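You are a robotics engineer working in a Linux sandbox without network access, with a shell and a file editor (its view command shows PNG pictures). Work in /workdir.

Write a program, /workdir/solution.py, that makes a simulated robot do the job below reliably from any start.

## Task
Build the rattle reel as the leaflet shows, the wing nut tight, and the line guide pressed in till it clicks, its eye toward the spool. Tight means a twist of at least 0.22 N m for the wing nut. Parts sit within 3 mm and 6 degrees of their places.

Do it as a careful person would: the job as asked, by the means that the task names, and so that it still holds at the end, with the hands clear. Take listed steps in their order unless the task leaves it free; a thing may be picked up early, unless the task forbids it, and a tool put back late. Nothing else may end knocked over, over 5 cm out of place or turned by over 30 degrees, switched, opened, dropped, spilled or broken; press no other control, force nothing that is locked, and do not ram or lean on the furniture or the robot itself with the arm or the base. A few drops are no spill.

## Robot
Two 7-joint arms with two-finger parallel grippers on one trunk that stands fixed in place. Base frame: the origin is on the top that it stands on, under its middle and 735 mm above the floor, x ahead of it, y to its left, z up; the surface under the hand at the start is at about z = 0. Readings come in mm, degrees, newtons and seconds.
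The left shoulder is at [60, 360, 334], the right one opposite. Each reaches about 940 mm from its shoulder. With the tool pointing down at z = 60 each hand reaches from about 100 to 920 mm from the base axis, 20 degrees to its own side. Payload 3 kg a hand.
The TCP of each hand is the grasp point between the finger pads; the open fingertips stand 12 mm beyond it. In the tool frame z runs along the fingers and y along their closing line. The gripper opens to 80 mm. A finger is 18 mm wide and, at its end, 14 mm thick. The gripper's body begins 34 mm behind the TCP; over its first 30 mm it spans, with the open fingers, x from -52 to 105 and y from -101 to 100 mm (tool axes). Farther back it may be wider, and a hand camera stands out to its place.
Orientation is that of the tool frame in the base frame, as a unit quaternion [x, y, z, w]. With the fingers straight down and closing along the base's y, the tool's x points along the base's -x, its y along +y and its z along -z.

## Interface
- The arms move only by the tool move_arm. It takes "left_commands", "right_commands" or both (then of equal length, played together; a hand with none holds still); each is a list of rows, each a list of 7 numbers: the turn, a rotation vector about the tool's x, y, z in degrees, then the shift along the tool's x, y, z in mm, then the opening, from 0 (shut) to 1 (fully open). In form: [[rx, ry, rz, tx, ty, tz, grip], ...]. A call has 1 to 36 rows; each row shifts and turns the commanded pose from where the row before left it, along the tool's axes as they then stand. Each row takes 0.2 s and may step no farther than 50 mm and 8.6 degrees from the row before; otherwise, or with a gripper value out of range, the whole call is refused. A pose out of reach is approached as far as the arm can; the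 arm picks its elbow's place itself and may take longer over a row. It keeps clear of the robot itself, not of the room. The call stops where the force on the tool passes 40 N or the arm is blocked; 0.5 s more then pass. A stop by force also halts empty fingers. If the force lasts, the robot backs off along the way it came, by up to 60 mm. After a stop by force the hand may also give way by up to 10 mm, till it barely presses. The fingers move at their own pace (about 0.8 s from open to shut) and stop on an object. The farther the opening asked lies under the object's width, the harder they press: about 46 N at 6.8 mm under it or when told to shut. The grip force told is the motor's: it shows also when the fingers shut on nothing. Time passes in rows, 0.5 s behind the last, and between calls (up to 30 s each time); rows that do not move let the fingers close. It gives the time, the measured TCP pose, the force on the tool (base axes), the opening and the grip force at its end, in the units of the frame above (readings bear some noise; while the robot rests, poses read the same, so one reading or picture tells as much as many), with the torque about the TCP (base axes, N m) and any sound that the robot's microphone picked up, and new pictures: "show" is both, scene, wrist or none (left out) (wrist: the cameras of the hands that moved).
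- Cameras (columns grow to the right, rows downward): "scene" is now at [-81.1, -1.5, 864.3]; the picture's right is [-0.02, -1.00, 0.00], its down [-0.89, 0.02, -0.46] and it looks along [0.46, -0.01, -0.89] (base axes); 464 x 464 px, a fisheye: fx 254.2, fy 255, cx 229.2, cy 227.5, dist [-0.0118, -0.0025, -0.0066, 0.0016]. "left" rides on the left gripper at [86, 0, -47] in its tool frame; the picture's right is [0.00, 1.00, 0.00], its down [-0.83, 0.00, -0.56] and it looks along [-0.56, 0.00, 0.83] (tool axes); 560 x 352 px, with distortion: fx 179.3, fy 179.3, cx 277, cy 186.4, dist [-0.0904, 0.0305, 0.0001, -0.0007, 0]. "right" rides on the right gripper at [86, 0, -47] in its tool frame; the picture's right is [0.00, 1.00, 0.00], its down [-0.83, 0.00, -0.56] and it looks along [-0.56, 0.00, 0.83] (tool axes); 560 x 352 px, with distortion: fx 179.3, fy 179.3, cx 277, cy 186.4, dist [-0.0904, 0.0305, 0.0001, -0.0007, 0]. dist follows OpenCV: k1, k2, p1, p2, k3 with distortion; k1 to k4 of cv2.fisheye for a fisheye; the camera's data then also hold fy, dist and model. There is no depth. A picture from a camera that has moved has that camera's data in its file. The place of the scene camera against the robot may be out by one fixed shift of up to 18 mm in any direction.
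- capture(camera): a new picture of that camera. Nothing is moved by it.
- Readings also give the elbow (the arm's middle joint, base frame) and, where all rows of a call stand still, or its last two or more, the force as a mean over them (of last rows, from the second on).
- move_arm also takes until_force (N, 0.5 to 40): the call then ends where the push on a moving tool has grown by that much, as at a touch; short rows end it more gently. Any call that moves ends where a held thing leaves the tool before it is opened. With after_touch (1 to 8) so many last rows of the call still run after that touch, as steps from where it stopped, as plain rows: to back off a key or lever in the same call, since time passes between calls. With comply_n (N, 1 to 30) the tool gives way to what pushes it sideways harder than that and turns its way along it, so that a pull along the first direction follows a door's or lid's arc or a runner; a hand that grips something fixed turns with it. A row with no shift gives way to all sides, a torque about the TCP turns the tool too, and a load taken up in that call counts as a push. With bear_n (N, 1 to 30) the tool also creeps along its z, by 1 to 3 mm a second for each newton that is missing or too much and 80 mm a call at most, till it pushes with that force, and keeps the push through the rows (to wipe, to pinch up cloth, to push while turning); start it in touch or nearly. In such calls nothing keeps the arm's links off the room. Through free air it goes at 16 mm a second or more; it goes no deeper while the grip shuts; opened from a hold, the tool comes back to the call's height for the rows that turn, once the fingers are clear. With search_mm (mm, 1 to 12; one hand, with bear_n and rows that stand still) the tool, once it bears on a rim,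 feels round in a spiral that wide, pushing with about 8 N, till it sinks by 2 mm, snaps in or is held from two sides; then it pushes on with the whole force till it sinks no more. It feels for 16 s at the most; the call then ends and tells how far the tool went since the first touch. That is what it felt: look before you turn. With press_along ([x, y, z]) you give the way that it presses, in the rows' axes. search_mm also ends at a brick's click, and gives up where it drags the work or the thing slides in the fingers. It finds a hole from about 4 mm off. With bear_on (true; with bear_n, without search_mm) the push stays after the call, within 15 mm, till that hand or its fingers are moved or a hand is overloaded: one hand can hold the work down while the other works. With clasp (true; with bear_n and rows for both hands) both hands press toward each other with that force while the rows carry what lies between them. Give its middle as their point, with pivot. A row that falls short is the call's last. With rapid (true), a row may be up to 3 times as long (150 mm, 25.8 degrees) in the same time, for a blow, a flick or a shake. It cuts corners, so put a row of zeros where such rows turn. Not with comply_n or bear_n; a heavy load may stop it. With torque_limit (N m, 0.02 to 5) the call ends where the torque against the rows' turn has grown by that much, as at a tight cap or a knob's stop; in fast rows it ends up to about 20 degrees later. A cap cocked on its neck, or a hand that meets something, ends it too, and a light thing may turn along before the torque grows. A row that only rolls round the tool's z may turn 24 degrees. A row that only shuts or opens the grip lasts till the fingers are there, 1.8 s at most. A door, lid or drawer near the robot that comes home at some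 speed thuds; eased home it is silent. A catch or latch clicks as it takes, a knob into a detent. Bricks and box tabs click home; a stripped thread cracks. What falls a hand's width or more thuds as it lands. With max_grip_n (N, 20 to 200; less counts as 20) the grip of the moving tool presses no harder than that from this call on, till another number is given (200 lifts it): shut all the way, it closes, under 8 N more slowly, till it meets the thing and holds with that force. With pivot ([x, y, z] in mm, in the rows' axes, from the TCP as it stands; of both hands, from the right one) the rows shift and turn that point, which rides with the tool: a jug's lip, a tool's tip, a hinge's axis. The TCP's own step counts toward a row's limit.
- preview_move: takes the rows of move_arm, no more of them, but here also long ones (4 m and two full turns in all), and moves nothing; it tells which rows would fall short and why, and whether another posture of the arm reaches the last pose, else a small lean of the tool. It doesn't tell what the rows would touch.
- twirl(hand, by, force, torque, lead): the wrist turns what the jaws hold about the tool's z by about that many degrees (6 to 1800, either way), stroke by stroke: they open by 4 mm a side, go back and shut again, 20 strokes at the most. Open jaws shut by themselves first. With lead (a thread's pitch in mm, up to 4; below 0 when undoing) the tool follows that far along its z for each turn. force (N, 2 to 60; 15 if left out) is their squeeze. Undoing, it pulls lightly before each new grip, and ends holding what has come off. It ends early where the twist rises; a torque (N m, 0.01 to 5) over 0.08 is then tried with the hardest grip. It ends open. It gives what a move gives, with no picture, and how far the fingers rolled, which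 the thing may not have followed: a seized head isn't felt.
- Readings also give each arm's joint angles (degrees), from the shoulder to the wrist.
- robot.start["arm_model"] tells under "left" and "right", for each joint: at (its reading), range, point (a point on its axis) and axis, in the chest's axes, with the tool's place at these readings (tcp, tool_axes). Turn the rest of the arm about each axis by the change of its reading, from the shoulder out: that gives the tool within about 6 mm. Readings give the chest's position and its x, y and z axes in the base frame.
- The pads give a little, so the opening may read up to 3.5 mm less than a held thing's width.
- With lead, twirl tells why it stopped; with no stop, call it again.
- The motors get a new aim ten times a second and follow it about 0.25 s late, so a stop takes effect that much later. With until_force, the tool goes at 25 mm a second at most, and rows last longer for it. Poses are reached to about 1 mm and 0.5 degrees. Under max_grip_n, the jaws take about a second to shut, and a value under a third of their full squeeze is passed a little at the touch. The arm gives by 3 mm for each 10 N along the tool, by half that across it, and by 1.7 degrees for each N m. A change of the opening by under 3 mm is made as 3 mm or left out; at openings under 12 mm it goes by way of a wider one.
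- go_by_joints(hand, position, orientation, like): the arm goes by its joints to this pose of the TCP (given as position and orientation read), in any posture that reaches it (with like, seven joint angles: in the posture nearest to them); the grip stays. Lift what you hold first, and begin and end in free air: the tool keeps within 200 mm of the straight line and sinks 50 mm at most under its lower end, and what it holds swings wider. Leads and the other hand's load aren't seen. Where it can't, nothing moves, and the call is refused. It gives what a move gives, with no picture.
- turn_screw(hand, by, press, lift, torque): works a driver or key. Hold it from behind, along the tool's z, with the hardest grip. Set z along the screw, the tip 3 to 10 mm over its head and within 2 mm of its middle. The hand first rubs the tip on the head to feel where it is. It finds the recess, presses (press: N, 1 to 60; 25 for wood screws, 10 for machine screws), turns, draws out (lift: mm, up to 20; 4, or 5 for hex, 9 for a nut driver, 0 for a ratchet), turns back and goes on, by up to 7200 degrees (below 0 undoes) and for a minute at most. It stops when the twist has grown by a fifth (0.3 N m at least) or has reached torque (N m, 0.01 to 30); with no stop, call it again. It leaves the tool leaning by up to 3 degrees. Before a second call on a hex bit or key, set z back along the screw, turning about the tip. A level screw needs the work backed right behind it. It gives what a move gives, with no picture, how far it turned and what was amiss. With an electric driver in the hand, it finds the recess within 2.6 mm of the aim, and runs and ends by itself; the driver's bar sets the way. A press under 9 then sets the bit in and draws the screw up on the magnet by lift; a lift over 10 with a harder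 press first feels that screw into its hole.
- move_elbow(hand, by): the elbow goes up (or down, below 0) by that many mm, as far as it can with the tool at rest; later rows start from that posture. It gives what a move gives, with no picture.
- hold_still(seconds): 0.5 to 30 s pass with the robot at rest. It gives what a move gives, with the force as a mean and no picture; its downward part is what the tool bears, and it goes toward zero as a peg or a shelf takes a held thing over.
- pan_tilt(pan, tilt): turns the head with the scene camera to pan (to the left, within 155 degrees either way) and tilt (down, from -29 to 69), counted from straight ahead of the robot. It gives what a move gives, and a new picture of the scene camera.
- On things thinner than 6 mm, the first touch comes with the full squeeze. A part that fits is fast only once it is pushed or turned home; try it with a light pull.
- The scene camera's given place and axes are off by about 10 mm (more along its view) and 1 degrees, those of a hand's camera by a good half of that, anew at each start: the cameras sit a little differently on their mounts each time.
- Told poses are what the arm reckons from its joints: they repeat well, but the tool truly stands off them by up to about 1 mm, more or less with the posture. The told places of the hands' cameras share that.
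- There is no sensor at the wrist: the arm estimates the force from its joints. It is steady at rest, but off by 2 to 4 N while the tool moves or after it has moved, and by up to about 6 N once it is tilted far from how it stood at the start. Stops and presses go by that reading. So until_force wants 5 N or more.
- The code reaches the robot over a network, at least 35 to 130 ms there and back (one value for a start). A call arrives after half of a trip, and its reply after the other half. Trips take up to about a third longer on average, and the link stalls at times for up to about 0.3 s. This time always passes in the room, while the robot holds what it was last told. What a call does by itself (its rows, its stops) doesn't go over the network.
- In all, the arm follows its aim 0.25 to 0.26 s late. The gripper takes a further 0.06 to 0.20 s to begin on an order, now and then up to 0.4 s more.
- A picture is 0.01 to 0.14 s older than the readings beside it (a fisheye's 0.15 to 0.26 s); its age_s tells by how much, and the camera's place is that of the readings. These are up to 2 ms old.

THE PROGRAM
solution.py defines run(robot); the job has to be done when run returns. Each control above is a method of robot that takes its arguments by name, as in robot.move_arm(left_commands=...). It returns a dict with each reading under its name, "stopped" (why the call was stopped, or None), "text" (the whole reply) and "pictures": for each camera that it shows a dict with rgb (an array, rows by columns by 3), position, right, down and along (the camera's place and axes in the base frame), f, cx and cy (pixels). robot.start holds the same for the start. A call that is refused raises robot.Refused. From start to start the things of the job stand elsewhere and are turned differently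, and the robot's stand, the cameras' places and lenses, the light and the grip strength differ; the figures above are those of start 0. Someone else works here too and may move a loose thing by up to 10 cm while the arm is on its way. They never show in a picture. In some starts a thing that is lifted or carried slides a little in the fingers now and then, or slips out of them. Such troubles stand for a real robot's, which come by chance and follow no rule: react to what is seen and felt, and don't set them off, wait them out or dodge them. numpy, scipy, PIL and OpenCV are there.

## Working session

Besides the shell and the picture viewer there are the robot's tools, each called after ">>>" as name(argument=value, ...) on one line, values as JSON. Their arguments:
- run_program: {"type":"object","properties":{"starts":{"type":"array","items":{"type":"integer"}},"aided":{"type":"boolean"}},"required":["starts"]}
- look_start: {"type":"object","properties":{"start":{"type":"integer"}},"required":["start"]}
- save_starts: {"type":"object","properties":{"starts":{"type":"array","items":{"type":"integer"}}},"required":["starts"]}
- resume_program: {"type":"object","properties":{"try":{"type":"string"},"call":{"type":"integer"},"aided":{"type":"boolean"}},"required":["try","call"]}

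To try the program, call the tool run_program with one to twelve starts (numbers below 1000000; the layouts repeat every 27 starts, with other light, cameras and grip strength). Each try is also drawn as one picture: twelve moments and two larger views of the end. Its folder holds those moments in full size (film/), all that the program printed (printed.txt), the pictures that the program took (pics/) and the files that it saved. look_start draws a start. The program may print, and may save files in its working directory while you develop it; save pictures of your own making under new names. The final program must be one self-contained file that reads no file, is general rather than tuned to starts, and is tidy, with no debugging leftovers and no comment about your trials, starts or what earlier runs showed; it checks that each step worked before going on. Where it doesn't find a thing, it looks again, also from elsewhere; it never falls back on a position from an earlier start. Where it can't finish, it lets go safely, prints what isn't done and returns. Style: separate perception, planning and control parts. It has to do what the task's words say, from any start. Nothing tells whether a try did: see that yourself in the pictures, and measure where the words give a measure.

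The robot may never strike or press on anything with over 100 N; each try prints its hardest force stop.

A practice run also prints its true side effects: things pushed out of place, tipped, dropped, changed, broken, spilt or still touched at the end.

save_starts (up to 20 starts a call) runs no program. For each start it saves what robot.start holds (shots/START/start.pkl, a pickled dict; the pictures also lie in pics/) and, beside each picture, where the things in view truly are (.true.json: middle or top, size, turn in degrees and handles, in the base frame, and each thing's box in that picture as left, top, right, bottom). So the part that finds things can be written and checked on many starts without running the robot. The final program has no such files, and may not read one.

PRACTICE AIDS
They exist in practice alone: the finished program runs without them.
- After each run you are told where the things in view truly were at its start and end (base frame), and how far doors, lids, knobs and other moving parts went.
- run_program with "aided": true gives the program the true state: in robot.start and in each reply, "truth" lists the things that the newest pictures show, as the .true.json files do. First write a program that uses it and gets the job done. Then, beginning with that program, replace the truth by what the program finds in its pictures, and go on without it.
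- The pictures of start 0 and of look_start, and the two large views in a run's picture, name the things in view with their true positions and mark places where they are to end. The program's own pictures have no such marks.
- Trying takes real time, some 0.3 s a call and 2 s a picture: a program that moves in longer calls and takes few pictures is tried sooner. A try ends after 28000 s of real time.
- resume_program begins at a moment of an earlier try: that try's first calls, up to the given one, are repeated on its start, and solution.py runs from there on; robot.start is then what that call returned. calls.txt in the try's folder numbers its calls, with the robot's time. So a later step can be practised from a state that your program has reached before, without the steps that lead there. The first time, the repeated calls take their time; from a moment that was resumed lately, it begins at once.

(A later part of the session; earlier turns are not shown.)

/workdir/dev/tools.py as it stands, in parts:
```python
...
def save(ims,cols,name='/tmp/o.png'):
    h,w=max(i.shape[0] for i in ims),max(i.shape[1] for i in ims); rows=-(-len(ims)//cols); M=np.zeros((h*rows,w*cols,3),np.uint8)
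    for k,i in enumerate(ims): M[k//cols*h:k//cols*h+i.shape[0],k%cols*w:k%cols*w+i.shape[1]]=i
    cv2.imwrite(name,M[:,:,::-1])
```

>>> run_program(starts=[405,406,407,408,409,410,411,412,413,414,415,416])

```text
start 405: the program ran to its end; ended at 1057 s after 574 calls; force stops 0; side effects: none; picture: runs/082_start405/film.png
truly, at the start (base frame, mm): spool bushing middle [377.0, -111.0, 47.0], turned -45.0 degrees; red spool half middle [176.0, -250.0, 31.0], turned -33.0 degrees; cream spool half middle [238.0, 26.0, 24.0], turned -45.0 degrees; reel bell middle [479.0, -337.0, 21.0], turned 136.0 degrees; reel bell middle [469.0, -466.0, 9.0], turned -80.0 degrees; spool rung middle [451.0, -249.0, 42.0], turned -45.0 degrees; spool rung middle [487.0, -284.0, 42.0], turned -45.0 degrees; spool rung middle [522.0, -320.0, 42.0], turned -45.0 degrees; spool rung middle [490.0, -210.0, 42.0], turned -45.0 degrees; spool rung middle [525.0, -245.0, 42.0], turned -45.0 degrees; spool rung middle [561.0, -281.0, 42.0], turned -45.0 degrees; drag washer middle [419.0, -153.0, 22.0], turned -45.0 degrees; wing nut middle [497.0, -428.0, 10.0], turned 123.0 degrees; line guide middle [430.0, -411.0, 49.0], turned -45.0 degrees; reel leaflet middle [503.0, 30.0, 133.0], turned -47.0 degrees; reel bracket middle [288.0, -199.0, 70.0], turned -45.0 degrees
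truly, at the end (base frame, mm): red spool half middle [305.0, -215.0, 65.0], turned -44.0 degrees; cream spool half middle [304.0, -215.0, 99.0], turned -104.0 degrees; spool rung middle [314.0, -178.0, 73.0], turned -43.0 degrees; spool rung middle [277.0, -189.0, 73.0], turned -59.0 degrees; spool rung middle [341.0, -205.0, 73.0], turned -122.0 degrees; spool rung middle [295.0, -252.0, 73.0], turned -107.0 degrees; spool rung middle [268.0, -226.0, 73.0], turned -44.0 degrees; spool rung middle [332.0, -242.0, 73.0], turned -59.0 degrees; drag washer middle [304.0, -216.0, 113.0], turned 12.0 degrees; wing nut middle [304.0, -215.0, 125.0], turned -175.0 degrees; reel leaflet middle [503.0, 30.0, 133.0], turned -47.0 degrees
The reel is built.

start 406: the program ran to its end; ended at 1045 s after 566 calls; force stops 0; side effects: none; picture: runs/082_start406/film.png
truly, at the start (base frame, mm): spool spacer middle [149.0, -185.0, 18.0], turned -154.0 degrees; spool bushing middle [377.0, -111.0, 47.0], turned -45.0 degrees; red spool half middle [293.0, -30.0, 34.0], turned 34.0 degrees; cream spool half middle [178.0, 69.0, 24.0], turned -49.0 degrees; reel bell middle [535.0, -192.0, 21.0], turned 104.0 degrees; reel bell middle [310.0, -346.0, 21.0], turned -41.0 degrees; reel bell middle [269.0, -358.0, 9.0], turned 109.0 degrees; spool rung middle [451.0, -249.0, 42.0], turned -45.0 degrees; spool rung middle [487.0, -284.0, 42.0], turned -45.0 degrees; spool rung middle [522.0, -320.0, 42.0], turned -45.0 degrees; spool rung middle [490.0, -210.0, 42.0], turned -45.0 degrees; spool rung middle [525.0, -245.0, 42.0], turned -45.0 degrees; spool rung middle [561.0, -281.0, 42.0], turned -45.0 degrees; drag washer middle [419.0, -153.0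, 22.0], turned -45.0 degrees; wing nut middle [399.0, -471.0, 10.0], turned 147.0 degrees; line guide middle [430.0, -411.0, 49.0], turned -45.0 degrees
truly, at the end (base frame, mm): red spool half middle [304.0, -215.0, 65.0], turned -46.0 degrees; cream spool half middle [304.0, -215.0, 99.0], turned 14.0 degrees; spool rung middle [341.0, -206.0, 73.0], turned -31.0 degrees; spool rung middle [267.0, -224.0, 73.0], turned -16.0 degrees; spool rung middle [314.0, -179.0, 73.0], turned -92.0 degrees; spool rung middle [277.0, -187.0, 73.0], turned -61.0 degrees; spool rung middle [293.0, -251.0, 73.0], turned 74.0 degrees; drag washer middle [304.0, -215.0, 113.0], turned -32.0 degrees; wing nut middle [304.0, -215.0, 125.0], turned 173.0 degrees; line guide middle [248.0, -158.0, 52.0], turned -45.0 degrees
Trying again: no wing nut lies where a hand can take it.
The reel is built.

start 407: the program ran to its end; ended at 1126 s after 627 calls; force stops 0; side effects: none; picture: runs/082_start407/film.png
truly, at the start (base frame, mm): spool spacer middle [180.0, -211.0, 18.0], turned 25.0 degrees; spool bushing middle [377.0, -111.0, 47.0], turned -45.0 degrees; red spool half middle [98.0, -134.0, 34.0], turned -145.0 degrees; cream spool half middle [181.0, 23.0, 24.0], turned -179.0 degrees; reel bell middle [447.0, -351.0, 21.0], turned -158.0 degrees; reel bell middle [278.0, -351.0, 7.0], turned -29.0 degrees; reel bell middle [487.0, -441.0, 9.0], turned -96.0 degrees; spool rung middle [451.0, -249.0, 42.0], turned -45.0 degrees; spool rung middle [487.0, -284.0, 42.0], turned -45.0 degrees; spool rung middle [522.0, -320.0, 42.0], turned -45.0 degrees; spool rung middle [490.0, -210.0, 42.0], turned -45.0 degrees; spool rung middle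 [525.0, -245.0, 42.0], turned -45.0 degrees; spool rung middle [561.0, -281.0, 42.0], turned -45.0 degrees; drag washer middle [419.0, -153.0, 22.0], turned -45.0 degrees; wing nut middle [598.0, -257.0, 22.0], turned -41.0 degrees; line guide middle [430.0, -411.0, 49.0], turned -45.0 degrees
truly, at the end (base frame, mm): red spool half middle [303.0, -219.0, 65.0], turned -163.0 degrees; cream spool half middle [303.0, -219.0, 99.0], turned 137.0 degrees; spool rung middle [312.0, -183.0, 73.0], turned -43.0 degrees; spool rung middle [275.0, -194.0, 73.0], turned -58.0 degrees; spool rung middle [340.0, -208.0, 73.0], turned -132.0 degrees; spool rung middle [295.0, -257.0, 73.0], turned -103.0 degrees; spool rung middle [267.0, -231.0, 73.0], turned -44.0 degrees; spool rung middle [331.0, -246.0, 73.0], turned 109.0 degrees; drag washer middle [303.0, -220.0, 113.0], turned -48.0 degrees; wing nut middle [304.0, -220.0, 125.0], turned -40.0 degrees; reel leaflet middle [530.0, 1.0, 133.0], turned -47.0 degrees
Trying again: the bell has slid too far in the fingers.
Trying again: the washer slipped out of the fingers.
Trying again: no washer lies where a hand can take it.
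Trying again: no washer lies where a hand can take it.
The reel is built.

start 408: the program ran to its end; ended at 1166 s after 504 calls; force stops 0; side effects: none; picture: runs/082_start408/film.png
truly, at the start (base frame, mm): spool spacer middle [327.0, -105.0, 18.0], turned 92.0 degrees; spool bushing middle [377.0, -111.0, 47.0], turned -45.0 degrees; red spool half middle [144.0, -69.0, 34.0], turned -45.0 degrees; cream spool half middle [251.0, 12.0, 24.0], turned 63.0 degrees; reel bell middle [345.0, -359.0, 21.0], turned 97.0 degrees; reel bell middle [393.0, -189.0, 21.0], turned -91.0 degrees; spool rung middle [451.0, -249.0, 42.0], turned -45.0 degrees; spool rung middle [487.0, -284.0, 42.0], turned -45.0 degrees; spool rung middle [522.0, -320.0, 42.0], turned -45.0 degrees; spool rung middle [490.0, -210.0, 42.0], turned -45.0 degrees; spool rung middle [525.0, -245.0, 42.0], turned -45.0 degrees; spool rung middle [561.0, -281.0, 42.0], turned -45.0 degrees; drag washer middle [419.0, -153.0, 22.0], turned -45.0 degrees; wing nut middle [153.0, -182.0, 22.0], turned 100.0 degrees; line guide middle [430.0, -411.0, 49.0], turned -45.0 degrees; reel leaflet middle [512.0, 18.0, 133.0], turned -43.0 degrees
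truly, at the end (base frame, mm): spool bushing middle [304.0, -215.0, 78.0], turned -53.0 degrees; red spool half middle [303.0, -214.0, 65.0], turned -45.0 degrees; cream spool half middle [251.0, 12.0, 24.0], turned 63.0 degrees; reel bell middle [298.0, -194.0, 64.0], turned 124.0 degrees; reel bell middle [438.0, -53.0, 7.0], turned -113.0 degrees; reel bell middle [287.0, -230.0, 64.0], turned 56.0 degrees; spool rung middle [451.0, -249.0, 42.0], turned -45.0 degrees; spool rung middle [487.0, -284.0, 42.0], turned -45.0 degrees; spool rung middle [522.0, -320.0, 42.0], turned -45.0 degrees; spool rung middle [490.0, -210.0, 42.0], turned -45.0 degrees; spool rung middle [525.0, -245.0, 42.0], turned -45.0 degrees; spool rung middle [561.0, -281.0, 42.0], turned -45.0 degrees; drag washer middle [419.0, -153.0, 22.0], turned -45.0 degrees; wing nut middle [153.0, -182.0, 22.0], turned 100.0 degrees; line guide middle [430.0, -411.0, 49.0], turned -45.0 degrees; reel leaflet middle [513.0, 19.0, 133.0], turned -43.0 degrees
Trying again: the bell slipped out of the fingers.
Trying again: the bell isn't where it was.
Trying again: no bell lies where a hand can take it.
Trying again: no bell lies where a hand can take it.
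Trying again: no bell lies where a hand can take it.
Trying again: no bell lies where a hand can take it.
Trying again: no bell lies where a hand can take it.
Trying again: no bell lies where a hand can take it.
Trying again: no bell lies where a hand can take it.
Trying again: no bell lies where a hand can take it.
Trying again: no bell lies where a hand can take it.
Trying again: no bell lies where a hand can take it.
Trying again: no bell lies where a hand can take it.
Trying again: no bell lies where a hand can take it.
Trying again: no bell lies where a hand can take it.
Trying again: no bell lies where a hand can take it.
Trying again: no bell lies where a hand can take it.
Trying again: no bell lies where a hand can take it.
Trying again: no bell lies where a hand can take it.
Trying again: no bell lies where a hand can take it.
Stopping: the work doesn't get on to the bell.
Not done: the bell isn't fitted; the rung isn't fitted; the cream half isn't fitted; the washer isn't fitted; the wing nut isn't fitted; the guide isn't fitted; the wing nut isn't tight; the guide hasn't clicked.

start 409: the program ran to its end; ended at 1037 s after 598 calls; force stops 0; side effects: none; picture: runs/082_start409/film.png
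truly, at the start (base frame, mm): spool bushing middle [377.0, -111.0, 47.0], turned -45.0 degrees; red spool half middle [168.0, -266.0, 29.0], turned -48.0 degrees; cream spool half middle [267.0, -8.0, 24.0], turned 48.0 degrees; reel bell middle [619.0, -227.0, 9.0], turned 103.0 degrees; reel bell middle [395.0, -190.0, 21.0], turned 75.0 degrees; reel bell middle [523.0, -182.0, 21.0], turned 110.0 degrees; spool rung middle [451.0, -249.0, 42.0], turned -45.0 degrees; spool rung middle [487.0, -284.0, 42.0], turned -45.0 degrees; spool rung middle [522.0, -320.0, 42.0], turned -45.0 degrees; spool rung middle [490.0, -210.0, 42.0], turned -45.0 degrees; spool rung middle [525.0, -245.0, 42.0], turned -45.0 degrees; spool rung middle [561.0, -281.0, 42.0], turned -45.0 degrees; drag washer middle [419.0, -153.0, 22.0], turned -45.0 degrees; wing nut middle [205.0, -109.0, 22.0], turned 167.0 degrees; line guide middle [430.0, -411.0, 49.0], turned -45.0 degrees; reel leaflet middle [496.0, 23.0, 133.0], turned -46.0 degrees
truly, at the end (base frame, mm): red spool half middle [305.0, -216.0, 65.0], turned 76.0 degrees; cream spool half middle [304.0, -215.0, 99.0], turned -104.0 degrees; spool rung middle [277.0, -189.0, 73.0], turned -59.0 degrees; spool rung middle [268.0, -226.0, 73.0], turned -29.0 degrees; spool rung middle [341.0, -206.0, 73.0], turned -117.0 degrees; spool rung middle [314.0, -179.0, 73.0], turned -61.0 degrees; spool rung middle [295.0, -253.0, 73.0], turned -107.0 degrees; spool rung middle [332.0, -242.0, 73.0], turned -92.0 degrees; drag washer middle [304.0, -215.0, 113.0], turned -18.0 degrees; wing nut middle [304.0, -215.0, 125.0], turned 135.0 degrees; reel leaflet middle [496.0, 23.0, 133.0], turned -46.0 degrees
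Trying again: the red half has slid too far in the fingers.
Trying again: the red half slipped out of the fingers.
Trying again: the wing nut isn't where it was.
The reel is built.

start 410: the program ran to its end; ended at 1092 s after 589 calls; force stops 0; side effects: none; picture: runs/082_start410/film.png
truly, at the start (base frame, mm): spool spacer middle [320.0, -19.0, 18.0], turned 29.0 degrees; spool bushing middle [377.0, -111.0, 47.0], turned -45.0 degrees; red spool half middle [144.0, -69.0, 34.0], turned -45.0 degrees; cream spool half middle [238.0, 26.0, 24.0], turned -45.0 degrees; reel bell middle [336.0, -397.0, 9.0], turned 113.0 degrees; reel bell middle [554.0, -369.0, 9.0], turned -18.0 degrees; reel bell middle [467.0, -452.0, 9.0], turned 113.0 degrees; spool rung middle [451.0, -249.0, 42.0], turned -45.0 degrees; spool rung middle [487.0, -284.0, 42.0], turned -45.0 degrees; spool rung middle [522.0, -320.0, 42.0], turned -45.0 degrees; spool rung middle [490.0, -210.0, 42.0], turned -45.0 degrees; spool rung middle [525.0, -245.0, 42.0], turned -45.0 degrees; spool rung middle [561.0, -281.0, 42.0], turned -45.0 degrees; drag washer middle [419.0, -153.0, 22.0], turned -45.0 degrees; wing nut middle [245.0, -256.0, 22.0], turned -33.0 degrees; line guide middle [430.0, -411.0, 49.0], turned -45.0 degrees
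truly, at the end (base frame, mm): red spool half middle [303.0, -215.0, 65.0], turned -44.0 degrees; cream spool half middle [303.0, -214.0, 99.0], turned -104.0 degrees; spool rung middle [312.0, -177.0, 73.0], turned -43.0 degrees; spool rung middle [275.0, -188.0, 73.0], turned -58.0 degrees; spool rung middle [339.0, -204.0, 73.0], turned -117.0 degrees; spool rung middle [294.0, -252.0, 73.0], turned -106.0 degrees; spool rung middle [266.0, -225.0, 73.0], turned -45.0 degrees; spool rung middle [330.0, -241.0, 73.0], turned 108.0 degrees; drag washer middle [303.0, -214.0, 113.0], turned -17.0 degrees; wing nut middle [303.0, -214.0, 125.0], turned -115.0 degrees; line guide middle [247.0, -157.0, 52.0], turned -44.0 degrees; reel leaflet middle [520.0, 9.0, 133.0], turned -43.0 degrees
Trying again: the cream half slipped out of the fingers.
The reel is built.

start 411: the program ran to its end; ended at 1006 s after 548 calls; force stops 0; side effects: none; picture: runs/082_start411/film.png
truly, at the start (base frame, mm): spool spacer middle [339.0, -129.0, 18.0], turned -168.0 degrees; spool bushing middle [377.0, -111.0, 47.0], turned -45.0 degrees; red spool half middle [144.0, -69.0, 34.0], turned -45.0 degrees; cream spool half middle [238.0, 26.0, 24.0], turned -45.0 degrees; reel bell middle [171.0, -267.0, 7.0], turned -179.0 degrees; reel bell middle [380.0, -60.0, 21.0], turned -138.0 degrees; reel bell middle [301.0, -409.0, 9.0], turned -159.0 degrees; spool rung middle [451.0, -249.0, 42.0], turned -45.0 degrees; spool rung middle [487.0, -284.0, 42.0], turned -45.0 degrees; spool rung middle [522.0, -320.0, 42.0], turned -45.0 degrees; spool rung middle [490.0, -210.0, 42.0], turned -45.0 degrees; spool rung middle [525.0, -245.0,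 42.0], turned -45.0 degrees; spool rung middle [561.0, -281.0, 42.0], turned -45.0 degrees; drag washer middle [419.0, -153.0, 22.0], turned -45.0 degrees; wing nut middle [327.0, -371.0, 22.0], turned 62.0 degrees; line guide middle [430.0, -411.0, 49.0], turned -45.0 degrees
truly, at the end (base frame, mm): red spool half middle [303.0, -215.0, 65.0], turned -47.0 degrees; cream spool half middle [303.0, -215.0, 99.0], turned -166.0 degrees; spool rung middle [292.0, -252.0, 73.0], turned -27.0 degrees; spool rung middle [340.0, -206.0, 73.0], turned -166.0 degrees; spool rung middle [314.0, -179.0, 73.0], turned -62.0 degrees; spool rung middle [277.0, -187.0, 73.0], turned -106.0 degrees; spool rung middle [329.0, -243.0, 73.0], turned -149.0 degrees; drag washer middle [303.0, -215.0, 113.0], turned -61.0 degrees; wing nut middle [304.0, -215.0, 125.0], turned -153.0 degrees; line guide middle [248.0, -158.0, 52.0], turned -47.0 degrees; reel leaflet middle [504.0, 27.0, 133.0], turned -45.0 degrees
Trying again: the bell isn't where it was.
The reel is built.

start 412: the program ran to its end; ended at 934 s after 537 calls; force stops 0; side effects: none; picture: runs/082_start412/film.png
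truly, at the start (base frame, mm): spool spacer middle [449.0, -107.0, 18.0], turned 44.0 degrees; spool bushing middle [377.0, -111.0, 47.0], turned -45.0 degrees; red spool half middle [224.0, -312.0, 30.0], turned -63.0 degrees; cream spool half middle [193.0, -2.0, 24.0], turned -71.0 degrees; reel bell middle [345.0, -447.0, 7.0], turned -78.0 degrees; reel bell middle [405.0, -242.0, 21.0], turned -53.0 degrees; spool rung middle [451.0, -249.0, 42.0], turned -45.0 degrees; spool rung middle [487.0, -284.0, 42.0], turned -45.0 degrees; spool rung middle [522.0, -320.0, 42.0], turned -45.0 degrees; spool rung middle [490.0, -210.0, 42.0], turned -45.0 degrees; spool rung middle [525.0, -245.0, 42.0], turned -45.0 degrees; spool rung middle [561.0, -281.0, 42.0], turned -45.0 degrees; drag washer middle [419.0, -153.0, 22.0], turned -45.0 degrees; wing nut middle [410.0, -304.0, 22.0], turned 91.0 degrees; line guide middle [430.0, -411.0, 49.0], turned -45.0 degrees; reel leaflet middle [500.0, 13.0, 133.0], turned -45.0 degrees
truly, at the end (base frame, mm): red spool half middle [302.0, -215.0, 65.0], turned -46.0 degrees; cream spool half middle [302.0, -215.0, 99.0], turned -47.0 degrees; spool rung middle [276.0, -187.0, 73.0], turned -92.0 degrees; spool rung middle [312.0, -178.0, 73.0], turned -29.0 degrees; spool rung middle [339.0, -206.0, 73.0], turned -151.0 degrees; spool rung middle [265.0, -224.0, 73.0], turned -61.0 degrees; spool rung middle [328.0, -242.0, 73.0], turned -149.0 degrees; drag washer middle [303.0, -215.0, 113.0], turned 120.0 degrees; wing nut middle [303.0, -215.0, 125.0], turned -66.0 degrees; line guide middle [247.0, -157.0, 52.0], turned -46.0 degrees; reel leaflet middle [500.0, 13.0, 133.0], turned -45.0 degrees
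The reel is built.

start 413: the program ran to its end; ended at 1183 s after 645 calls; force stops 0; side effects: none; picture: runs/082_start413/film.png
truly, at the start (base frame, mm): spool spacer middle [298.0, -104.0, 18.0], turned 158.0 degrees; spool bushing middle [377.0, -111.0, 47.0], turned -45.0 degrees; red spool half middle [84.0, -117.0, 34.0], turned -75.0 degrees; cream spool half middle [210.0, 36.0, 24.0], turned -173.0 degrees; reel bell middle [499.0, -160.0, 21.0], turned -64.0 degrees; reel bell middle [651.0, -296.0, 9.0], turned -45.0 degrees; reel bell middle [573.0, -366.0, 9.0], turned -25.0 degrees; spool rung middle [451.0, -249.0, 42.0], turned -45.0 degrees; spool rung middle [487.0, -284.0, 42.0], turned -45.0 degrees; spool rung middle [522.0, -320.0, 42.0], turned -45.0 degrees; spool rung middle [490.0, -210.0, 42.0], turned -45.0 degrees; spool rung middle [525.0, -245.0, 42.0], turned -45.0 degrees; spool rung middle [561.0, -281.0, 42.0], turned -45.0 degrees; drag washer middle [419.0, -153.0, 22.0], turned -45.0 degrees; wing nut middle [215.0, -301.0, 7.0], turned 122.0 degrees; line guide middle [430.0, -411.0, 49.0], turned -45.0 degrees
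truly, at the end (base frame, mm): red spool half middle [305.0, -216.0, 65.0], turned 74.0 degrees; cream spool half middle [305.0, -216.0, 99.0], turned 135.0 degrees; spool rung middle [268.0, -225.0, 73.0], turned -15.0 degrees; spool rung middle [342.0, -206.0, 73.0], turned -60.0 degrees; spool rung middle [278.0, -189.0, 73.0], turned -61.0 degrees; spool rung middle [332.0, -243.0, 73.0], turned -60.0 degrees; spool rung middle [295.0, -253.0, 73.0], turned -107.0 degrees; spool rung middle [315.0, -180.0, 73.0], turned -89.0 degrees; drag washer middle [305.0, -215.0, 113.0], turned 27.0 degrees; wing nut middle [304.0, -215.0, 125.0], turned 123.0 degrees; line guide middle [248.0, -158.0, 52.0], turned -45.0 degrees; reel leaflet middle [509.0, 19.0, 133.0], turned -42.0 degrees
Trying again: the fingers missed the bell.
The reel is built.

start 414: the program ran to its end; ended at 970 s after 534 calls; force stops 0; side effects: none; picture: runs/082_start414/film.png
truly, at the start (base frame, mm): spool spacer middle [294.0, -387.0, 6.0], turned 127.0 degrees; spool bushing middle [377.0, -111.0, 47.0], turned -45.0 degrees; red spool half middle [125.0, -203.0, 30.0], turned -31.0 degrees; cream spool half middle [240.0, -7.0, 24.0], turned 134.0 degrees; reel bell middle [609.0, -371.0, 9.0], turned 37.0 degrees; reel bell middle [376.0, -475.0, 9.0], turned 100.0 degrees; reel bell middle [599.0, -268.0, 21.0], turned -101.0 degrees; spool rung middle [451.0, -249.0, 42.0], turned -45.0 degrees; spool rung middle [487.0, -284.0, 42.0], turned -45.0 degrees; spool rung middle [522.0, -320.0, 42.0], turned -45.0 degrees; spool rung middle [490.0, -210.0, 42.0], turned -45.0 degrees; spool rung middle [525.0, -245.0, 42.0], turned -45.0 degrees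; spool rung middle [561.0, -281.0, 42.0], turned -45.0 degrees; drag washer middle [419.0, -153.0, 22.0], turned -45.0 degrees; wing nut middle [250.0, -364.0, 10.0], turned -41.0 degrees; line guide middle [430.0, -411.0, 49.0], turned -45.0 degrees
truly, at the end (base frame, mm): red spool half middle [303.0, -215.0, 65.0], turned -46.0 degrees; cream spool half middle [302.0, -215.0, 99.0], turned 73.0 degrees; spool rung middle [314.0, -179.0, 73.0], turned -13.0 degrees; spool rung middle [277.0, -188.0, 73.0], turned -61.0 degrees; spool rung middle [339.0, -206.0, 73.0], turned -135.0 degrees; spool rung middle [292.0, -252.0, 73.0], turned -110.0 degrees; spool rung middle [329.0, -243.0, 73.0], turned 103.0 degrees; drag washer middle [303.0, -215.0, 113.0], turned -32.0 degrees; wing nut middle [303.0, -214.0, 125.0], turned -137.0 degrees; line guide middle [247.0, -157.0, 52.0], turned -44.0 degrees; reel leaflet middle [517.0, 11.0, 133.0], turned -42.0 degrees
The reel is built.

start 415: the program ran to its end; ended at 1082 s after 608 calls; force stops 0; side effects: none; picture: runs/082_start415/film.png
truly, at the start (base frame, mm): spool spacer middle [629.0, -215.0, 6.0], turned -51.0 degrees; spool bushing middle [377.0, -111.0, 47.0], turned -45.0 degrees; red spool half middle [76.0, -115.0, 34.0], turned -158.0 degrees; cream spool half middle [194.0, 84.0, 24.0], turned 134.0 degrees; reel bell middle [332.0, -368.0, 21.0], turned -73.0 degrees; reel bell middle [438.0, -464.0, 9.0], turned 98.0 degrees; reel bell middle [504.0, -428.0, 9.0], turned 10.0 degrees; spool rung middle [451.0, -249.0, 42.0], turned -45.0 degrees; spool rung middle [487.0, -284.0, 42.0], turned -45.0 degrees; spool rung middle [522.0, -320.0,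 42.0], turned -45.0 degrees; spool rung middle [490.0, -210.0, 42.0], turned -45.0 degrees; spool rung middle [525.0, -245.0, 42.0], turned -45.0 degrees; spool rung middle [561.0, -281.0, 42.0], turned -45.0 degrees; drag washer middle [419.0, -153.0, 22.0], turned -45.0 degrees; line guide middle [430.0, -411.0, 49.0], turned -45.0 degrees; reel leaflet middle [500.0, 13.0, 133.0], turned -45.0 degrees
truly, at the end (base frame, mm): red spool half middle [303.0, -215.0, 65.0], turned 75.0 degrees; cream spool half middle [303.0, -215.0, 99.0], turned 135.0 degrees; spool rung middle [313.0, -178.0, 73.0], turned -90.0 degrees; spool rung middle [276.0, -188.0, 73.0], turned -61.0 degrees; spool rung middle [266.0, -225.0, 73.0], turned -15.0 degrees; spool rung middle [330.0, -242.0, 73.0], turned -62.0 degrees; spool rung middle [340.0, -205.0, 73.0], turned -62.0 degrees; spool rung middle [293.0, -252.0, 73.0], turned 90.0 degrees; drag washer middle [303.0, -215.0, 113.0], turned 119.0 degrees; wing nut middle [303.0, -214.0, 125.0], turned 138.0 degrees; line guide middle [247.0, -157.0, 52.0], turned -46.0 degrees; reel leaflet middle [500.0, 13.0, 133.0], turned -45.0 degrees
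Trying again: the bell slipped out of the fingers.
The reel is built.

start 416: the program ran to its end; ended at 1220 s after 667 calls; force stops 0; side effects: none; picture: runs/082_start416/film.png
truly, at the start (base frame, mm): spool spacer middle [192.0, -129.0, 18.0], turned -110.0 degrees; spool bushing middle [377.0, -111.0, 47.0], turned -45.0 degrees; red spool half middle [105.0, -176.0, 31.0], turned -142.0 degrees; cream spool half middle [173.0, 67.0, 24.0], turned 134.0 degrees; reel bell middle [560.0, -344.0, 9.0], turned 24.0 degrees; reel bell middle [296.0, -47.0, 21.0], turned -35.0 degrees; reel bell middle [308.0, -304.0, 21.0], turned -142.0 degrees; spool rung middle [451.0, -249.0, 42.0], turned -45.0 degrees; spool rung middle [487.0, -284.0, 42.0], turned -45.0 degrees; spool rung middle [522.0, -320.0, 42.0], turned -45.0 degrees; spool rung middle [490.0, -210.0, 42.0], turned -45.0 degrees; spool rung middle [525.0, -245.0, 42.0], turned -45.0 degrees; spool rung middle [561.0, -281.0, 42.0], turned -45.0 degrees; drag washer middle [419.0, -153.0, 22.0], turned -45.0 degrees; wing nut middle [470.0, -163.0, 22.0], turned -153.0 degrees; line guide middle [430.0, -411.0, 49.0], turned -45.0 degrees
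truly, at the end (base frame, mm): red spool half middle [304.0, -215.0, 65.0], turned -46.0 degrees; cream spool half middle [304.0, -216.0, 99.0], turned 14.0 degrees; spool rung middle [294.0, -252.0, 73.0], turned -91.0 degrees; spool rung middle [331.0, -243.0, 73.0], turned -45.0 degrees; spool rung middle [278.0, -188.0, 73.0], turned -61.0 degrees; spool rung middle [341.0, -206.0, 73.0], turned -60.0 degrees; spool rung middle [314.0, -179.0, 73.0], turned -105.0 degrees; drag washer middle [304.0, -215.0, 113.0], turned -61.0 degrees; wing nut middle [304.0, -215.0, 125.0], turned 29.0 degrees; line guide middle [248.0, -158.0, 52.0], turned -48.0 degrees
The reel is built.
```

```bash
cd /workdir; for s in 405 407 409 408; do ls runs/082_start$s/pics | wc -l; ls runs/082_start$s/pics | tail -4; done; ls runs/082_start408; tail -60 runs/082_start408/calls.txt | cut -c1-160
```

```text
160
611_right.json
611_right.png
619_right.json
619_right.png
180
667_right.json
667_right.png
676_right.json
676_right.png
166
635_right.json
635_right.png
644_right.json
644_right.png
202
546_right.json
546_right.png
551_right.json
551_right.png
calls.txt
film
film.png
pics
printed.txt
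solution.py
445 992.1 s preview_move
446 996.9 s move_arm
447 997.8 s move_arm
448 998.6 s move_arm
449 998.9 s preview_move
450 1003.7 s move_arm
451 1004.5 s move_arm
452 1005.4 s move_arm
453 1015.6 s preview_move
454 1020.6 s move_arm
455 1021.5 s move_arm
456 1022.3 s move_arm
457 1022.6 s preview_move
458 1027.4 s move_arm
459 1028.2 s move_arm
460 1029.0 s move_arm
461 1040.0 s preview_move
462 1044.9 s move_arm
463 1045.7 s move_arm
464 1046.5 s move_arm
465 1046.8 s preview_move
466 1051.9 s move_arm
467 1052.7 s move_arm
468 1053.5 s move_arm
469 1065.9 s preview_move
470 1071.0 s move_arm
471 1071.8 s move_arm
472 1072.6 s move_arm
473 1072.9 s preview_move
474 1077.9 s move_arm
475 1078.8 s move_arm
476 1079.6 s move_arm
477 1088.9 s preview_move
478 1094.0 s move_arm
479 1094.8 s move_arm
480 1095.6 s move_arm
481 1095.9 s preview_move
482 1101.0 s move_arm
483 1101.8 s move_arm
484 1102.6 s move_arm
485 1112.3 s preview_move
486 1117.2 s move_arm
487 1118.0 s move_arm
488 1118.8 s move_arm
489 1119.0 s preview_move
490 1123.9 s move_arm
491 1124.7 s move_arm
492 1125.6 s move_arm
493 1137.1 s preview_move
494 1142.0 s move_arm
495 1142.8 s move_arm
496 1143.7 s move_arm
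497 1143.9 s preview_move
498 1148.8 s move_arm
499 1149.7 s move_arm
500 1150.5 s move_arm
501 1158.6 s preview_move
502 1162.3 s move_arm
503 1163.1 s move_arm
504 1166.3 s go_by_joints
```

View /workdir/runs/082_start408/film.png

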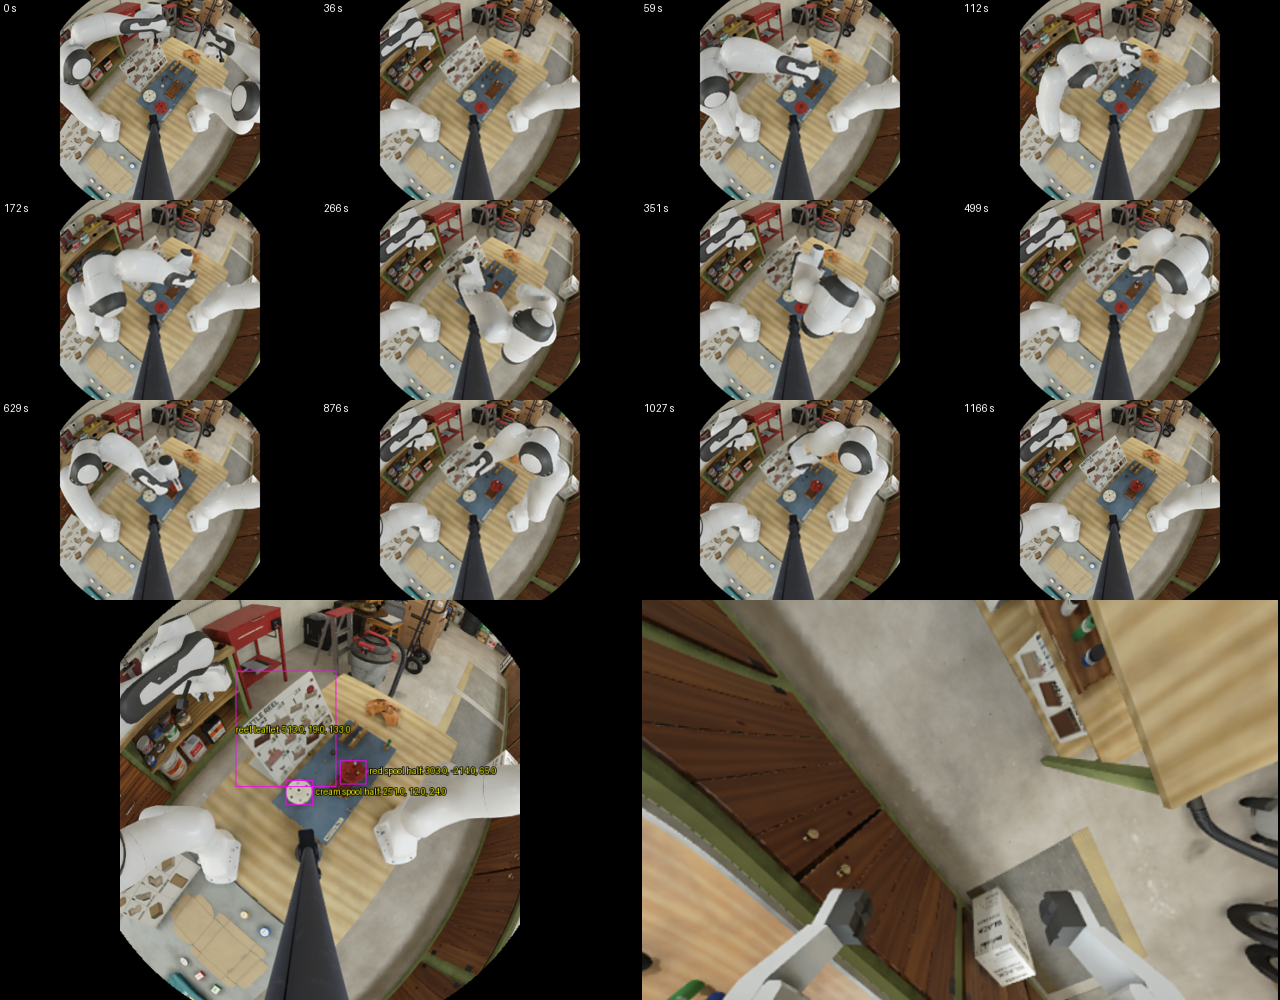

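```bash
cd /workdir; python3 - <<'EOF'
from PIL import Image
import glob
def last(s,k): return sorted(glob.glob(f'runs/082_start{s}/pics/*.png'))[k]
W=Image.new('RGB',(1120,352*4))
for i,s in enumerate((408,405,407,409)):
    for j,k in enumerate((-2,-1)):
        W.paste(Image.open(last(s,k)),(560*j,352*i))
W.save('pics/m082.png')
EOF
grep -n "class Builder" -A135 src/g_job.py
```

```text
180:class Builder:
181-    """Takes the leaflet's steps one by one."""
182-
183-    def __init__(self, robot, board_pose):
184-        self.scene = Scene(board_pose)
185-        self.rig = Rig(robot, self.scene)
186-        self.scout = Scout(self.rig)
187-        self.arms = list(self.rig.arms.values())
188-        self.tight, self.clicked, self.balks = False, False, Counter()
189-
190-    def free_seats(self, step):
191-        seats = [self.scene.fitted(step.carrier).pose @ Pose(at) for at in step.seats]
192-        taken = [body.pose.p for body in self.scene.built if body.name == step.name]
193-        return [seat for seat in seats if all(np.linalg.norm(seat.p - p) > 12 for p in taken)]
194-
195-    def goal_of(self, step):
196-        seats = self.free_seats(step)
197-        if step.name == "bell":
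198-            seats.sort(key=lambda seat: np.linalg.norm(seat.p - self.rig.arms["right"].chain.shoulder))
199-        yaws = range(0, 360, 15 if step.name == "wing nut" else PERIODS.get(step.name, 15))
200-        costs = [0.0, 4.0] if step.name == "guide" else [0.0] * len(yaws)
201-        return Goal([seats[0] @ Pose(R=turn(EZ, yaw)) for yaw in yaws], costs, step.fall, step.fall_cost)
202-
203-    def hanging_parts(self, step):
204-        """The step's loose parts that are up on the spool or the axle, where they are in the way."""
205-        level = self.free_seats(step)[0].p[2] - 10
206-        return [part for part in self.scene.loose if part.name == step.name and part.lowest > level]
207-
208-    def choose(self, step, goal):
209-        """Choices for one of the step's parts; a part that no hand can get at is pushed out of its place."""
210-        parts = sorted((part for part in self.scene.loose if part.name == step.name), key=lambda part: self.balks[part])
211-        parts = self.hanging_parts(step) or parts[:3]
212-        for roundabout in (False, True):
213-            plans = [plan(part, goal, self.scene, self.arms, roundabout, balked=self.balks[part] == 1)
214-                     for part in parts if self.balks[part] < MOST_BALKS]
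215-            choices = min(filter(None, plans), key=lambda way: way.best().cost + 5 * self.balks[way.part], default=None)
216-            if choices and (roundabout or choices.best().cost < EASY_ENOUGH):
217-                return choices
218-        if parts:
219-            self.shove(parts[0])
220-        raise Mishap(f"no {step.name} lies where a hand can take it")
221-
222-    def shove(self, part):
223-        """Pushes a part out of a place where it can't be taken, and leaves it to be looked for again."""
224-        self.scout.last_seen[part.name] = part.middle
225-        for arm, opening, start, end in shoves(part, self.scene, self.arms)[:30]:
226-            arm.opening = opening
227-            if self.rig.travel(arm, start.shifted(max(part.highest + 32 - start.p[2], 60) * EZ), [start, end]):
228-                self.rig.look(arm, part.middle)
229-                arm.shove(start, end, thin=part.highest - part.lowest < 5)
230-                self.scout.last_seen[part.name] = part.middle + end.p - start.p
231-                break
232-        self.scene.loose.remove(part)
233-
234-    def fetch(self, choices, headroom):
235-        """Takes the part in a hand by the best transfer that the arm can follow; gives that, or None."""
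236-        scene, rig, part = self.scene, self.rig, choices.part
237-        for _ in range(24):
238-            transfer = choices.best()
239-            if transfer is None:
240-                break
241-            arm, grip = rig.arms[transfer.hand], transfer.grip
242-            pick, place = part.pose @ grip.pose, transfer.seat @ grip.pose
243-            arm.opening = grip.width + ROOM_TO_TAKE
244-            if not rig.travel(arm, pick.shifted((max(part.highest + 32, 82) - pick.p[2]) * EZ), [pick]):
245-                choices.reject(transfer, placing=False)
246-            elif not rig.can_carry(arm, pick, place.shifted(headroom * EZ), place.shifted(transfer.fall * EZ)):
247-                choices.reject(transfer, placing=True)
248-            else:
249-                self.scout.last_seen[part.name] = part.middle
250-                if not scene.confirm(rig.look(arm, part.middle), part):
251-                    raise Mishap(f"the {part.name} isn't where it was")
252-                if np.linalg.norm((part.pose @ grip.pose).p - pick.p) > 3.5:
253-                    raise Mishap(f"the {part.name} lies a little off")
254-                if not (rig.can_take(arm, part, grip) and arm.reach_for(part, grip)):
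255-                    choices.reject(transfer, placing=False)
256-                    continue
257-                taken = arm.take(part, grip)
258-                scene.loose.remove(part)
259-                if not taken:
260-                    scene.empty_spots.append((part.name, part.middle))
261-                    raise Mishap(f"the fingers missed the {part.name}")
262-                return transfer
263-        for arm in self.arms:
264-            rig.park(arm)
265-        return None
266-
267-    def check_hold(self, arm):
268-        if not arm.holds():
269-            name, arm.held = arm.held.name, None
270-            self.scout.last_seen[name] = arm.pose.p
271-            arm.set_opening(arm.grip.width + ROOM_TO_LEAVE)
272-            raise Slip(f"the {name} slipped out of the fingers")
273-
274-    def carry(self, arm, seat, headroom):
275-        self.check_hold(arm)
276-        place = seat @ arm.held.pose.inverse()
277-        arrived = self.rig.travel(arm, place.shifted(headroom * EZ))
278-        self.check_hold(arm)
279-        if not arrived:
280-            raise Mishap(f"the arm didn't get there with the {arm.held.name}")
281-
282-    def put_aside(self, arm, transfer):
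283-        part = arm.held
284-        self.carry(arm, transfer.seat, transfer.fall + 25)
285-        arm.lower(transfer.seat @ part.pose.inverse(), end=transfer.fall - 0.5)
286-        arm.let_go()
287-        arm.rise(62, 20.0)
288-        part = part.at(landed(part, transfer.seat))
289-        self.scout.last_seen[part.name] = part.middle
290-        self.scene.loose.append(part)
291-        self.scene.confirm(self.rig.look(arm, part.middle), part)
292-
293-    def free_hand(self, arm):
294-        """Puts down what the hand still holds after a mishap."""
295-        part, = arm.load()
296-        goal = goal_aside(part, self.scene, self.arms, held=True)
297-        grip = arm.grip._replace(pose=arm.held.pose.inverse())
298-        choices = Choices(part, goal, self.scene, [arm], [grip], held=True) if goal.seats else None
299-        while arm.held:
300-            transfer = choices and choices.best()
301-            if not transfer:
302-                raise Stuck(f"there is no place to put the {part.name} down")
303-            try:
304-                self.put_aside(arm, transfer)
305-            except Mishap:
306-                choices.reject(transfer, placing=True)
307-
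308-    def study_hold(self, arm, view, margin):
309-        """Finds how the part sits in the fingers; the hand rises for that if something hides the part."""
310-        held, = arm.load()
311-        hidden = len(visible_edges(view, held, self.scene.solids())[0]) < 0.85 * len(visible_edges(view, held)[0])
312-        if hidden:
313-            arm.rise(55, 20.0)
314-            view = arm.look()
315-            held, = arm.load()
```

View /workdir/pics/m082.png

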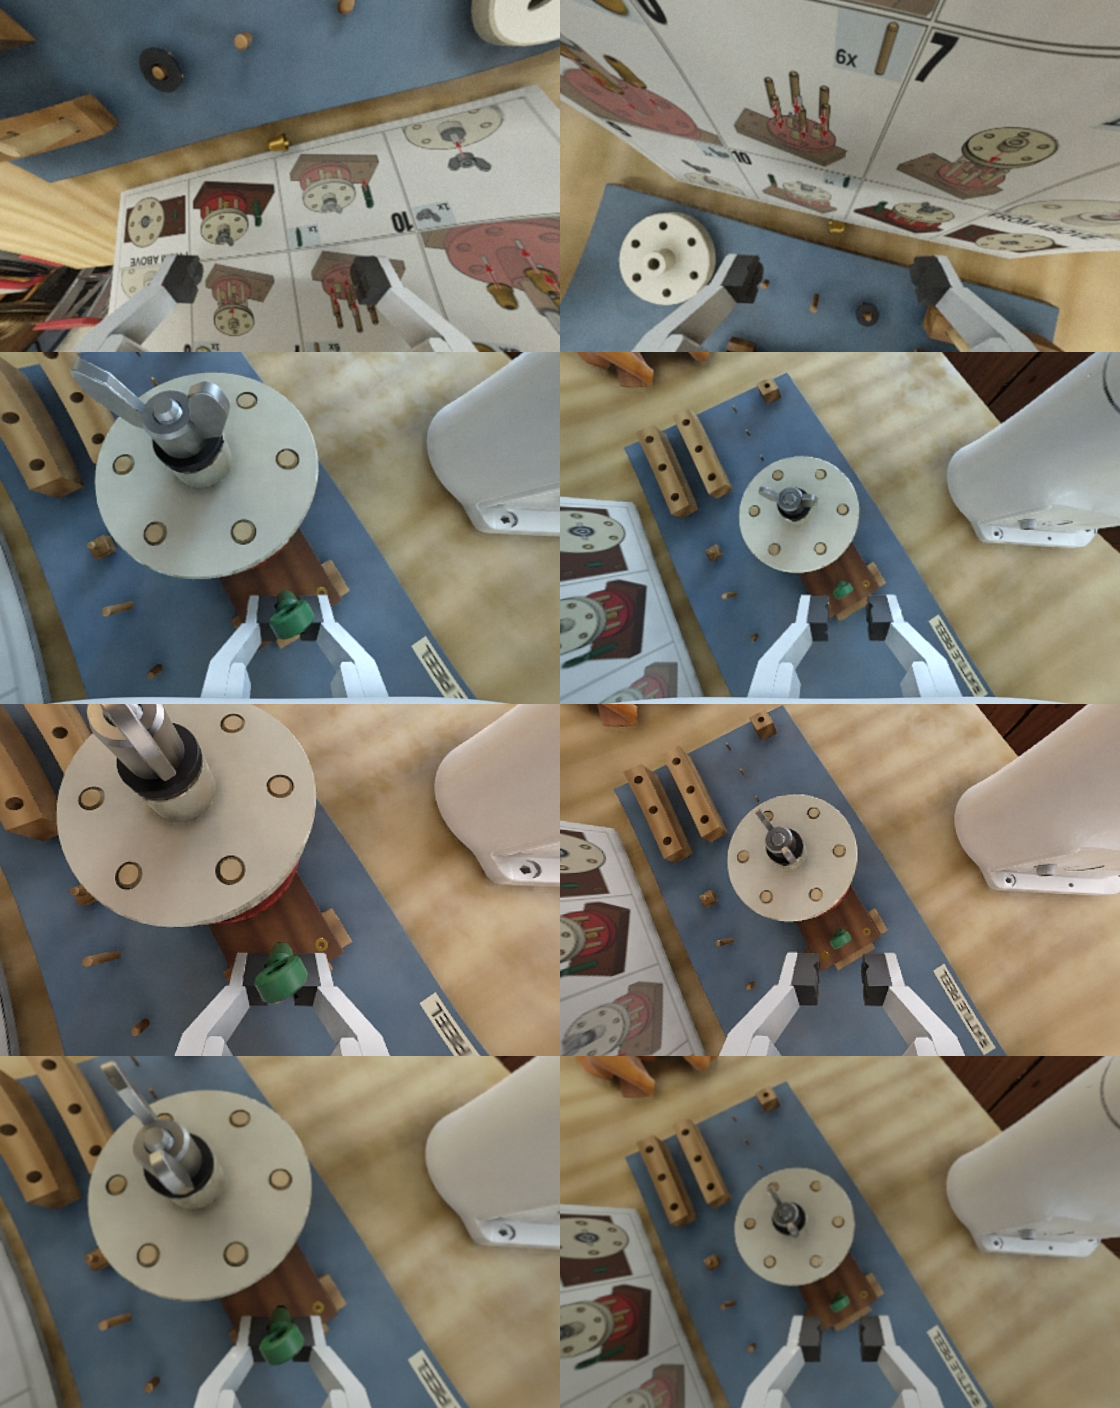

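```bash
cd /workdir; sed -n '/^class Hold/,/^class Transfer/p' src/e_plan.py
```

```text
class Hold(NamedTuple):
    """Where a part is pinched to be fitted."""

    width: float            # between the pads
    height: float           # of the pinch on the part's axis
    depth: float            # of the pinch along the fingers, from the TCP
    first: float = 0.0      # a heading of the tool, in the part's frame, that it can be pinched from
    period: int = 15        # of these headings
    shallow: float = 2.0    # by how much the pinch may be nearer to the fingertips
    lean: float = 0.0       # the best one; below 0 the camera looks down on the part and sees how it is turned


# The hubs of the halves have facets, and turn in the fingers unless they are pinched on two of them.
HOLDS = {
    "spacer": Hold(24, 7, 7),
    "bushing": Hold(12.5, 60, 4),
    "red half": Hold(22, 38.5, 6, 7.5),
    "bell": Hold(14, 10.5, 7),
    "rung": Hold(9.9, 45, 6),
    "cream half": Hold(26, 20, 6.5, 7.5),
    "washer": Hold(26, 1.5, 7.5, shallow=4.3),
    "wing nut": Hold(17.8, 5.8, 8, 0, 180),
    "guide": Hold(12.6, 33, 5, shallow=3.5, lean=-43),
}
# Other pinches, the best first: the spot, the width, and the axis of the part along which the fingers close.
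PINCHES = {
    "spacer": [((0, 0, 6), 24, 0), ((0, 0, 6), 12, 2)],
    "bushing": [*(((0, 0, z), 12.5, 0) for z in (50, 19, 34.5, 62, 7)), ((0, 0, 34.5), 66, 2)],
    "bell": [((0, 0, 9), 15, 0), ((0, 0, 5), 16, 0), ((0, 0, 8.9), 17.8, 2)],
    "rung": [*(((0, 0, z), 9.9, 0) for z in (37, 15, 26, 45, 7)), ((0, 0, 26), 50, 2)],
    "wing nut": [((0, 0, 14.1), 40.7, 0), ((0, 0, 5.8), 17.8, 1), ((14, 0, 14.5), 3.8, 1), ((-14, 0, 14.5), 3.8, 1)],
    "guide": [*(((0, 0, z), 12.6, closing) for closing in (1, 0) for z in (31, 20)), ((0, 0, 30.5), 61, 2)],
}
SKEWS = {"spacer": (18, -18), "bell": (22, -22, 45, -45), "wing nut": (18, -18)}
LEANS = (0, 10, -10, 20, -20, 31, -31, 43, -43, 54, -54, 66, -66)
ROUGH_LEANS = (*LEANS[:11], 15, -15, 25, -25)
ROOM_TO_TAKE, ROOM_TO_LEAVE = 14.0, 8.0
AWKWARD, EASY_ENOUGH, TOO_HARD = 4.0, 8.0, 28.0
SPOOL_ROOM = 122.0
ROUND_ABOUT = np.array([r * toward(a) for r in np.linspace(0, 1, 6) for a in range(0, 360, 20)])


class Grip(NamedTuple):
    """The tool and the middle of the pinch, in the frame of the part that is held."""

    pose: Pose
    pinch: np.ndarray
    width: float
    cost: float = 0.0


class Goal(NamedTuple):
    """The poses in which a part may be put down, each with a cost."""

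    seats: list
    costs: list
    fall: float = 0.0       # how far above the seat it may be let go
    fall_cost: float = 0.1  # for each mm of that


class Transfer(NamedTuple):
```

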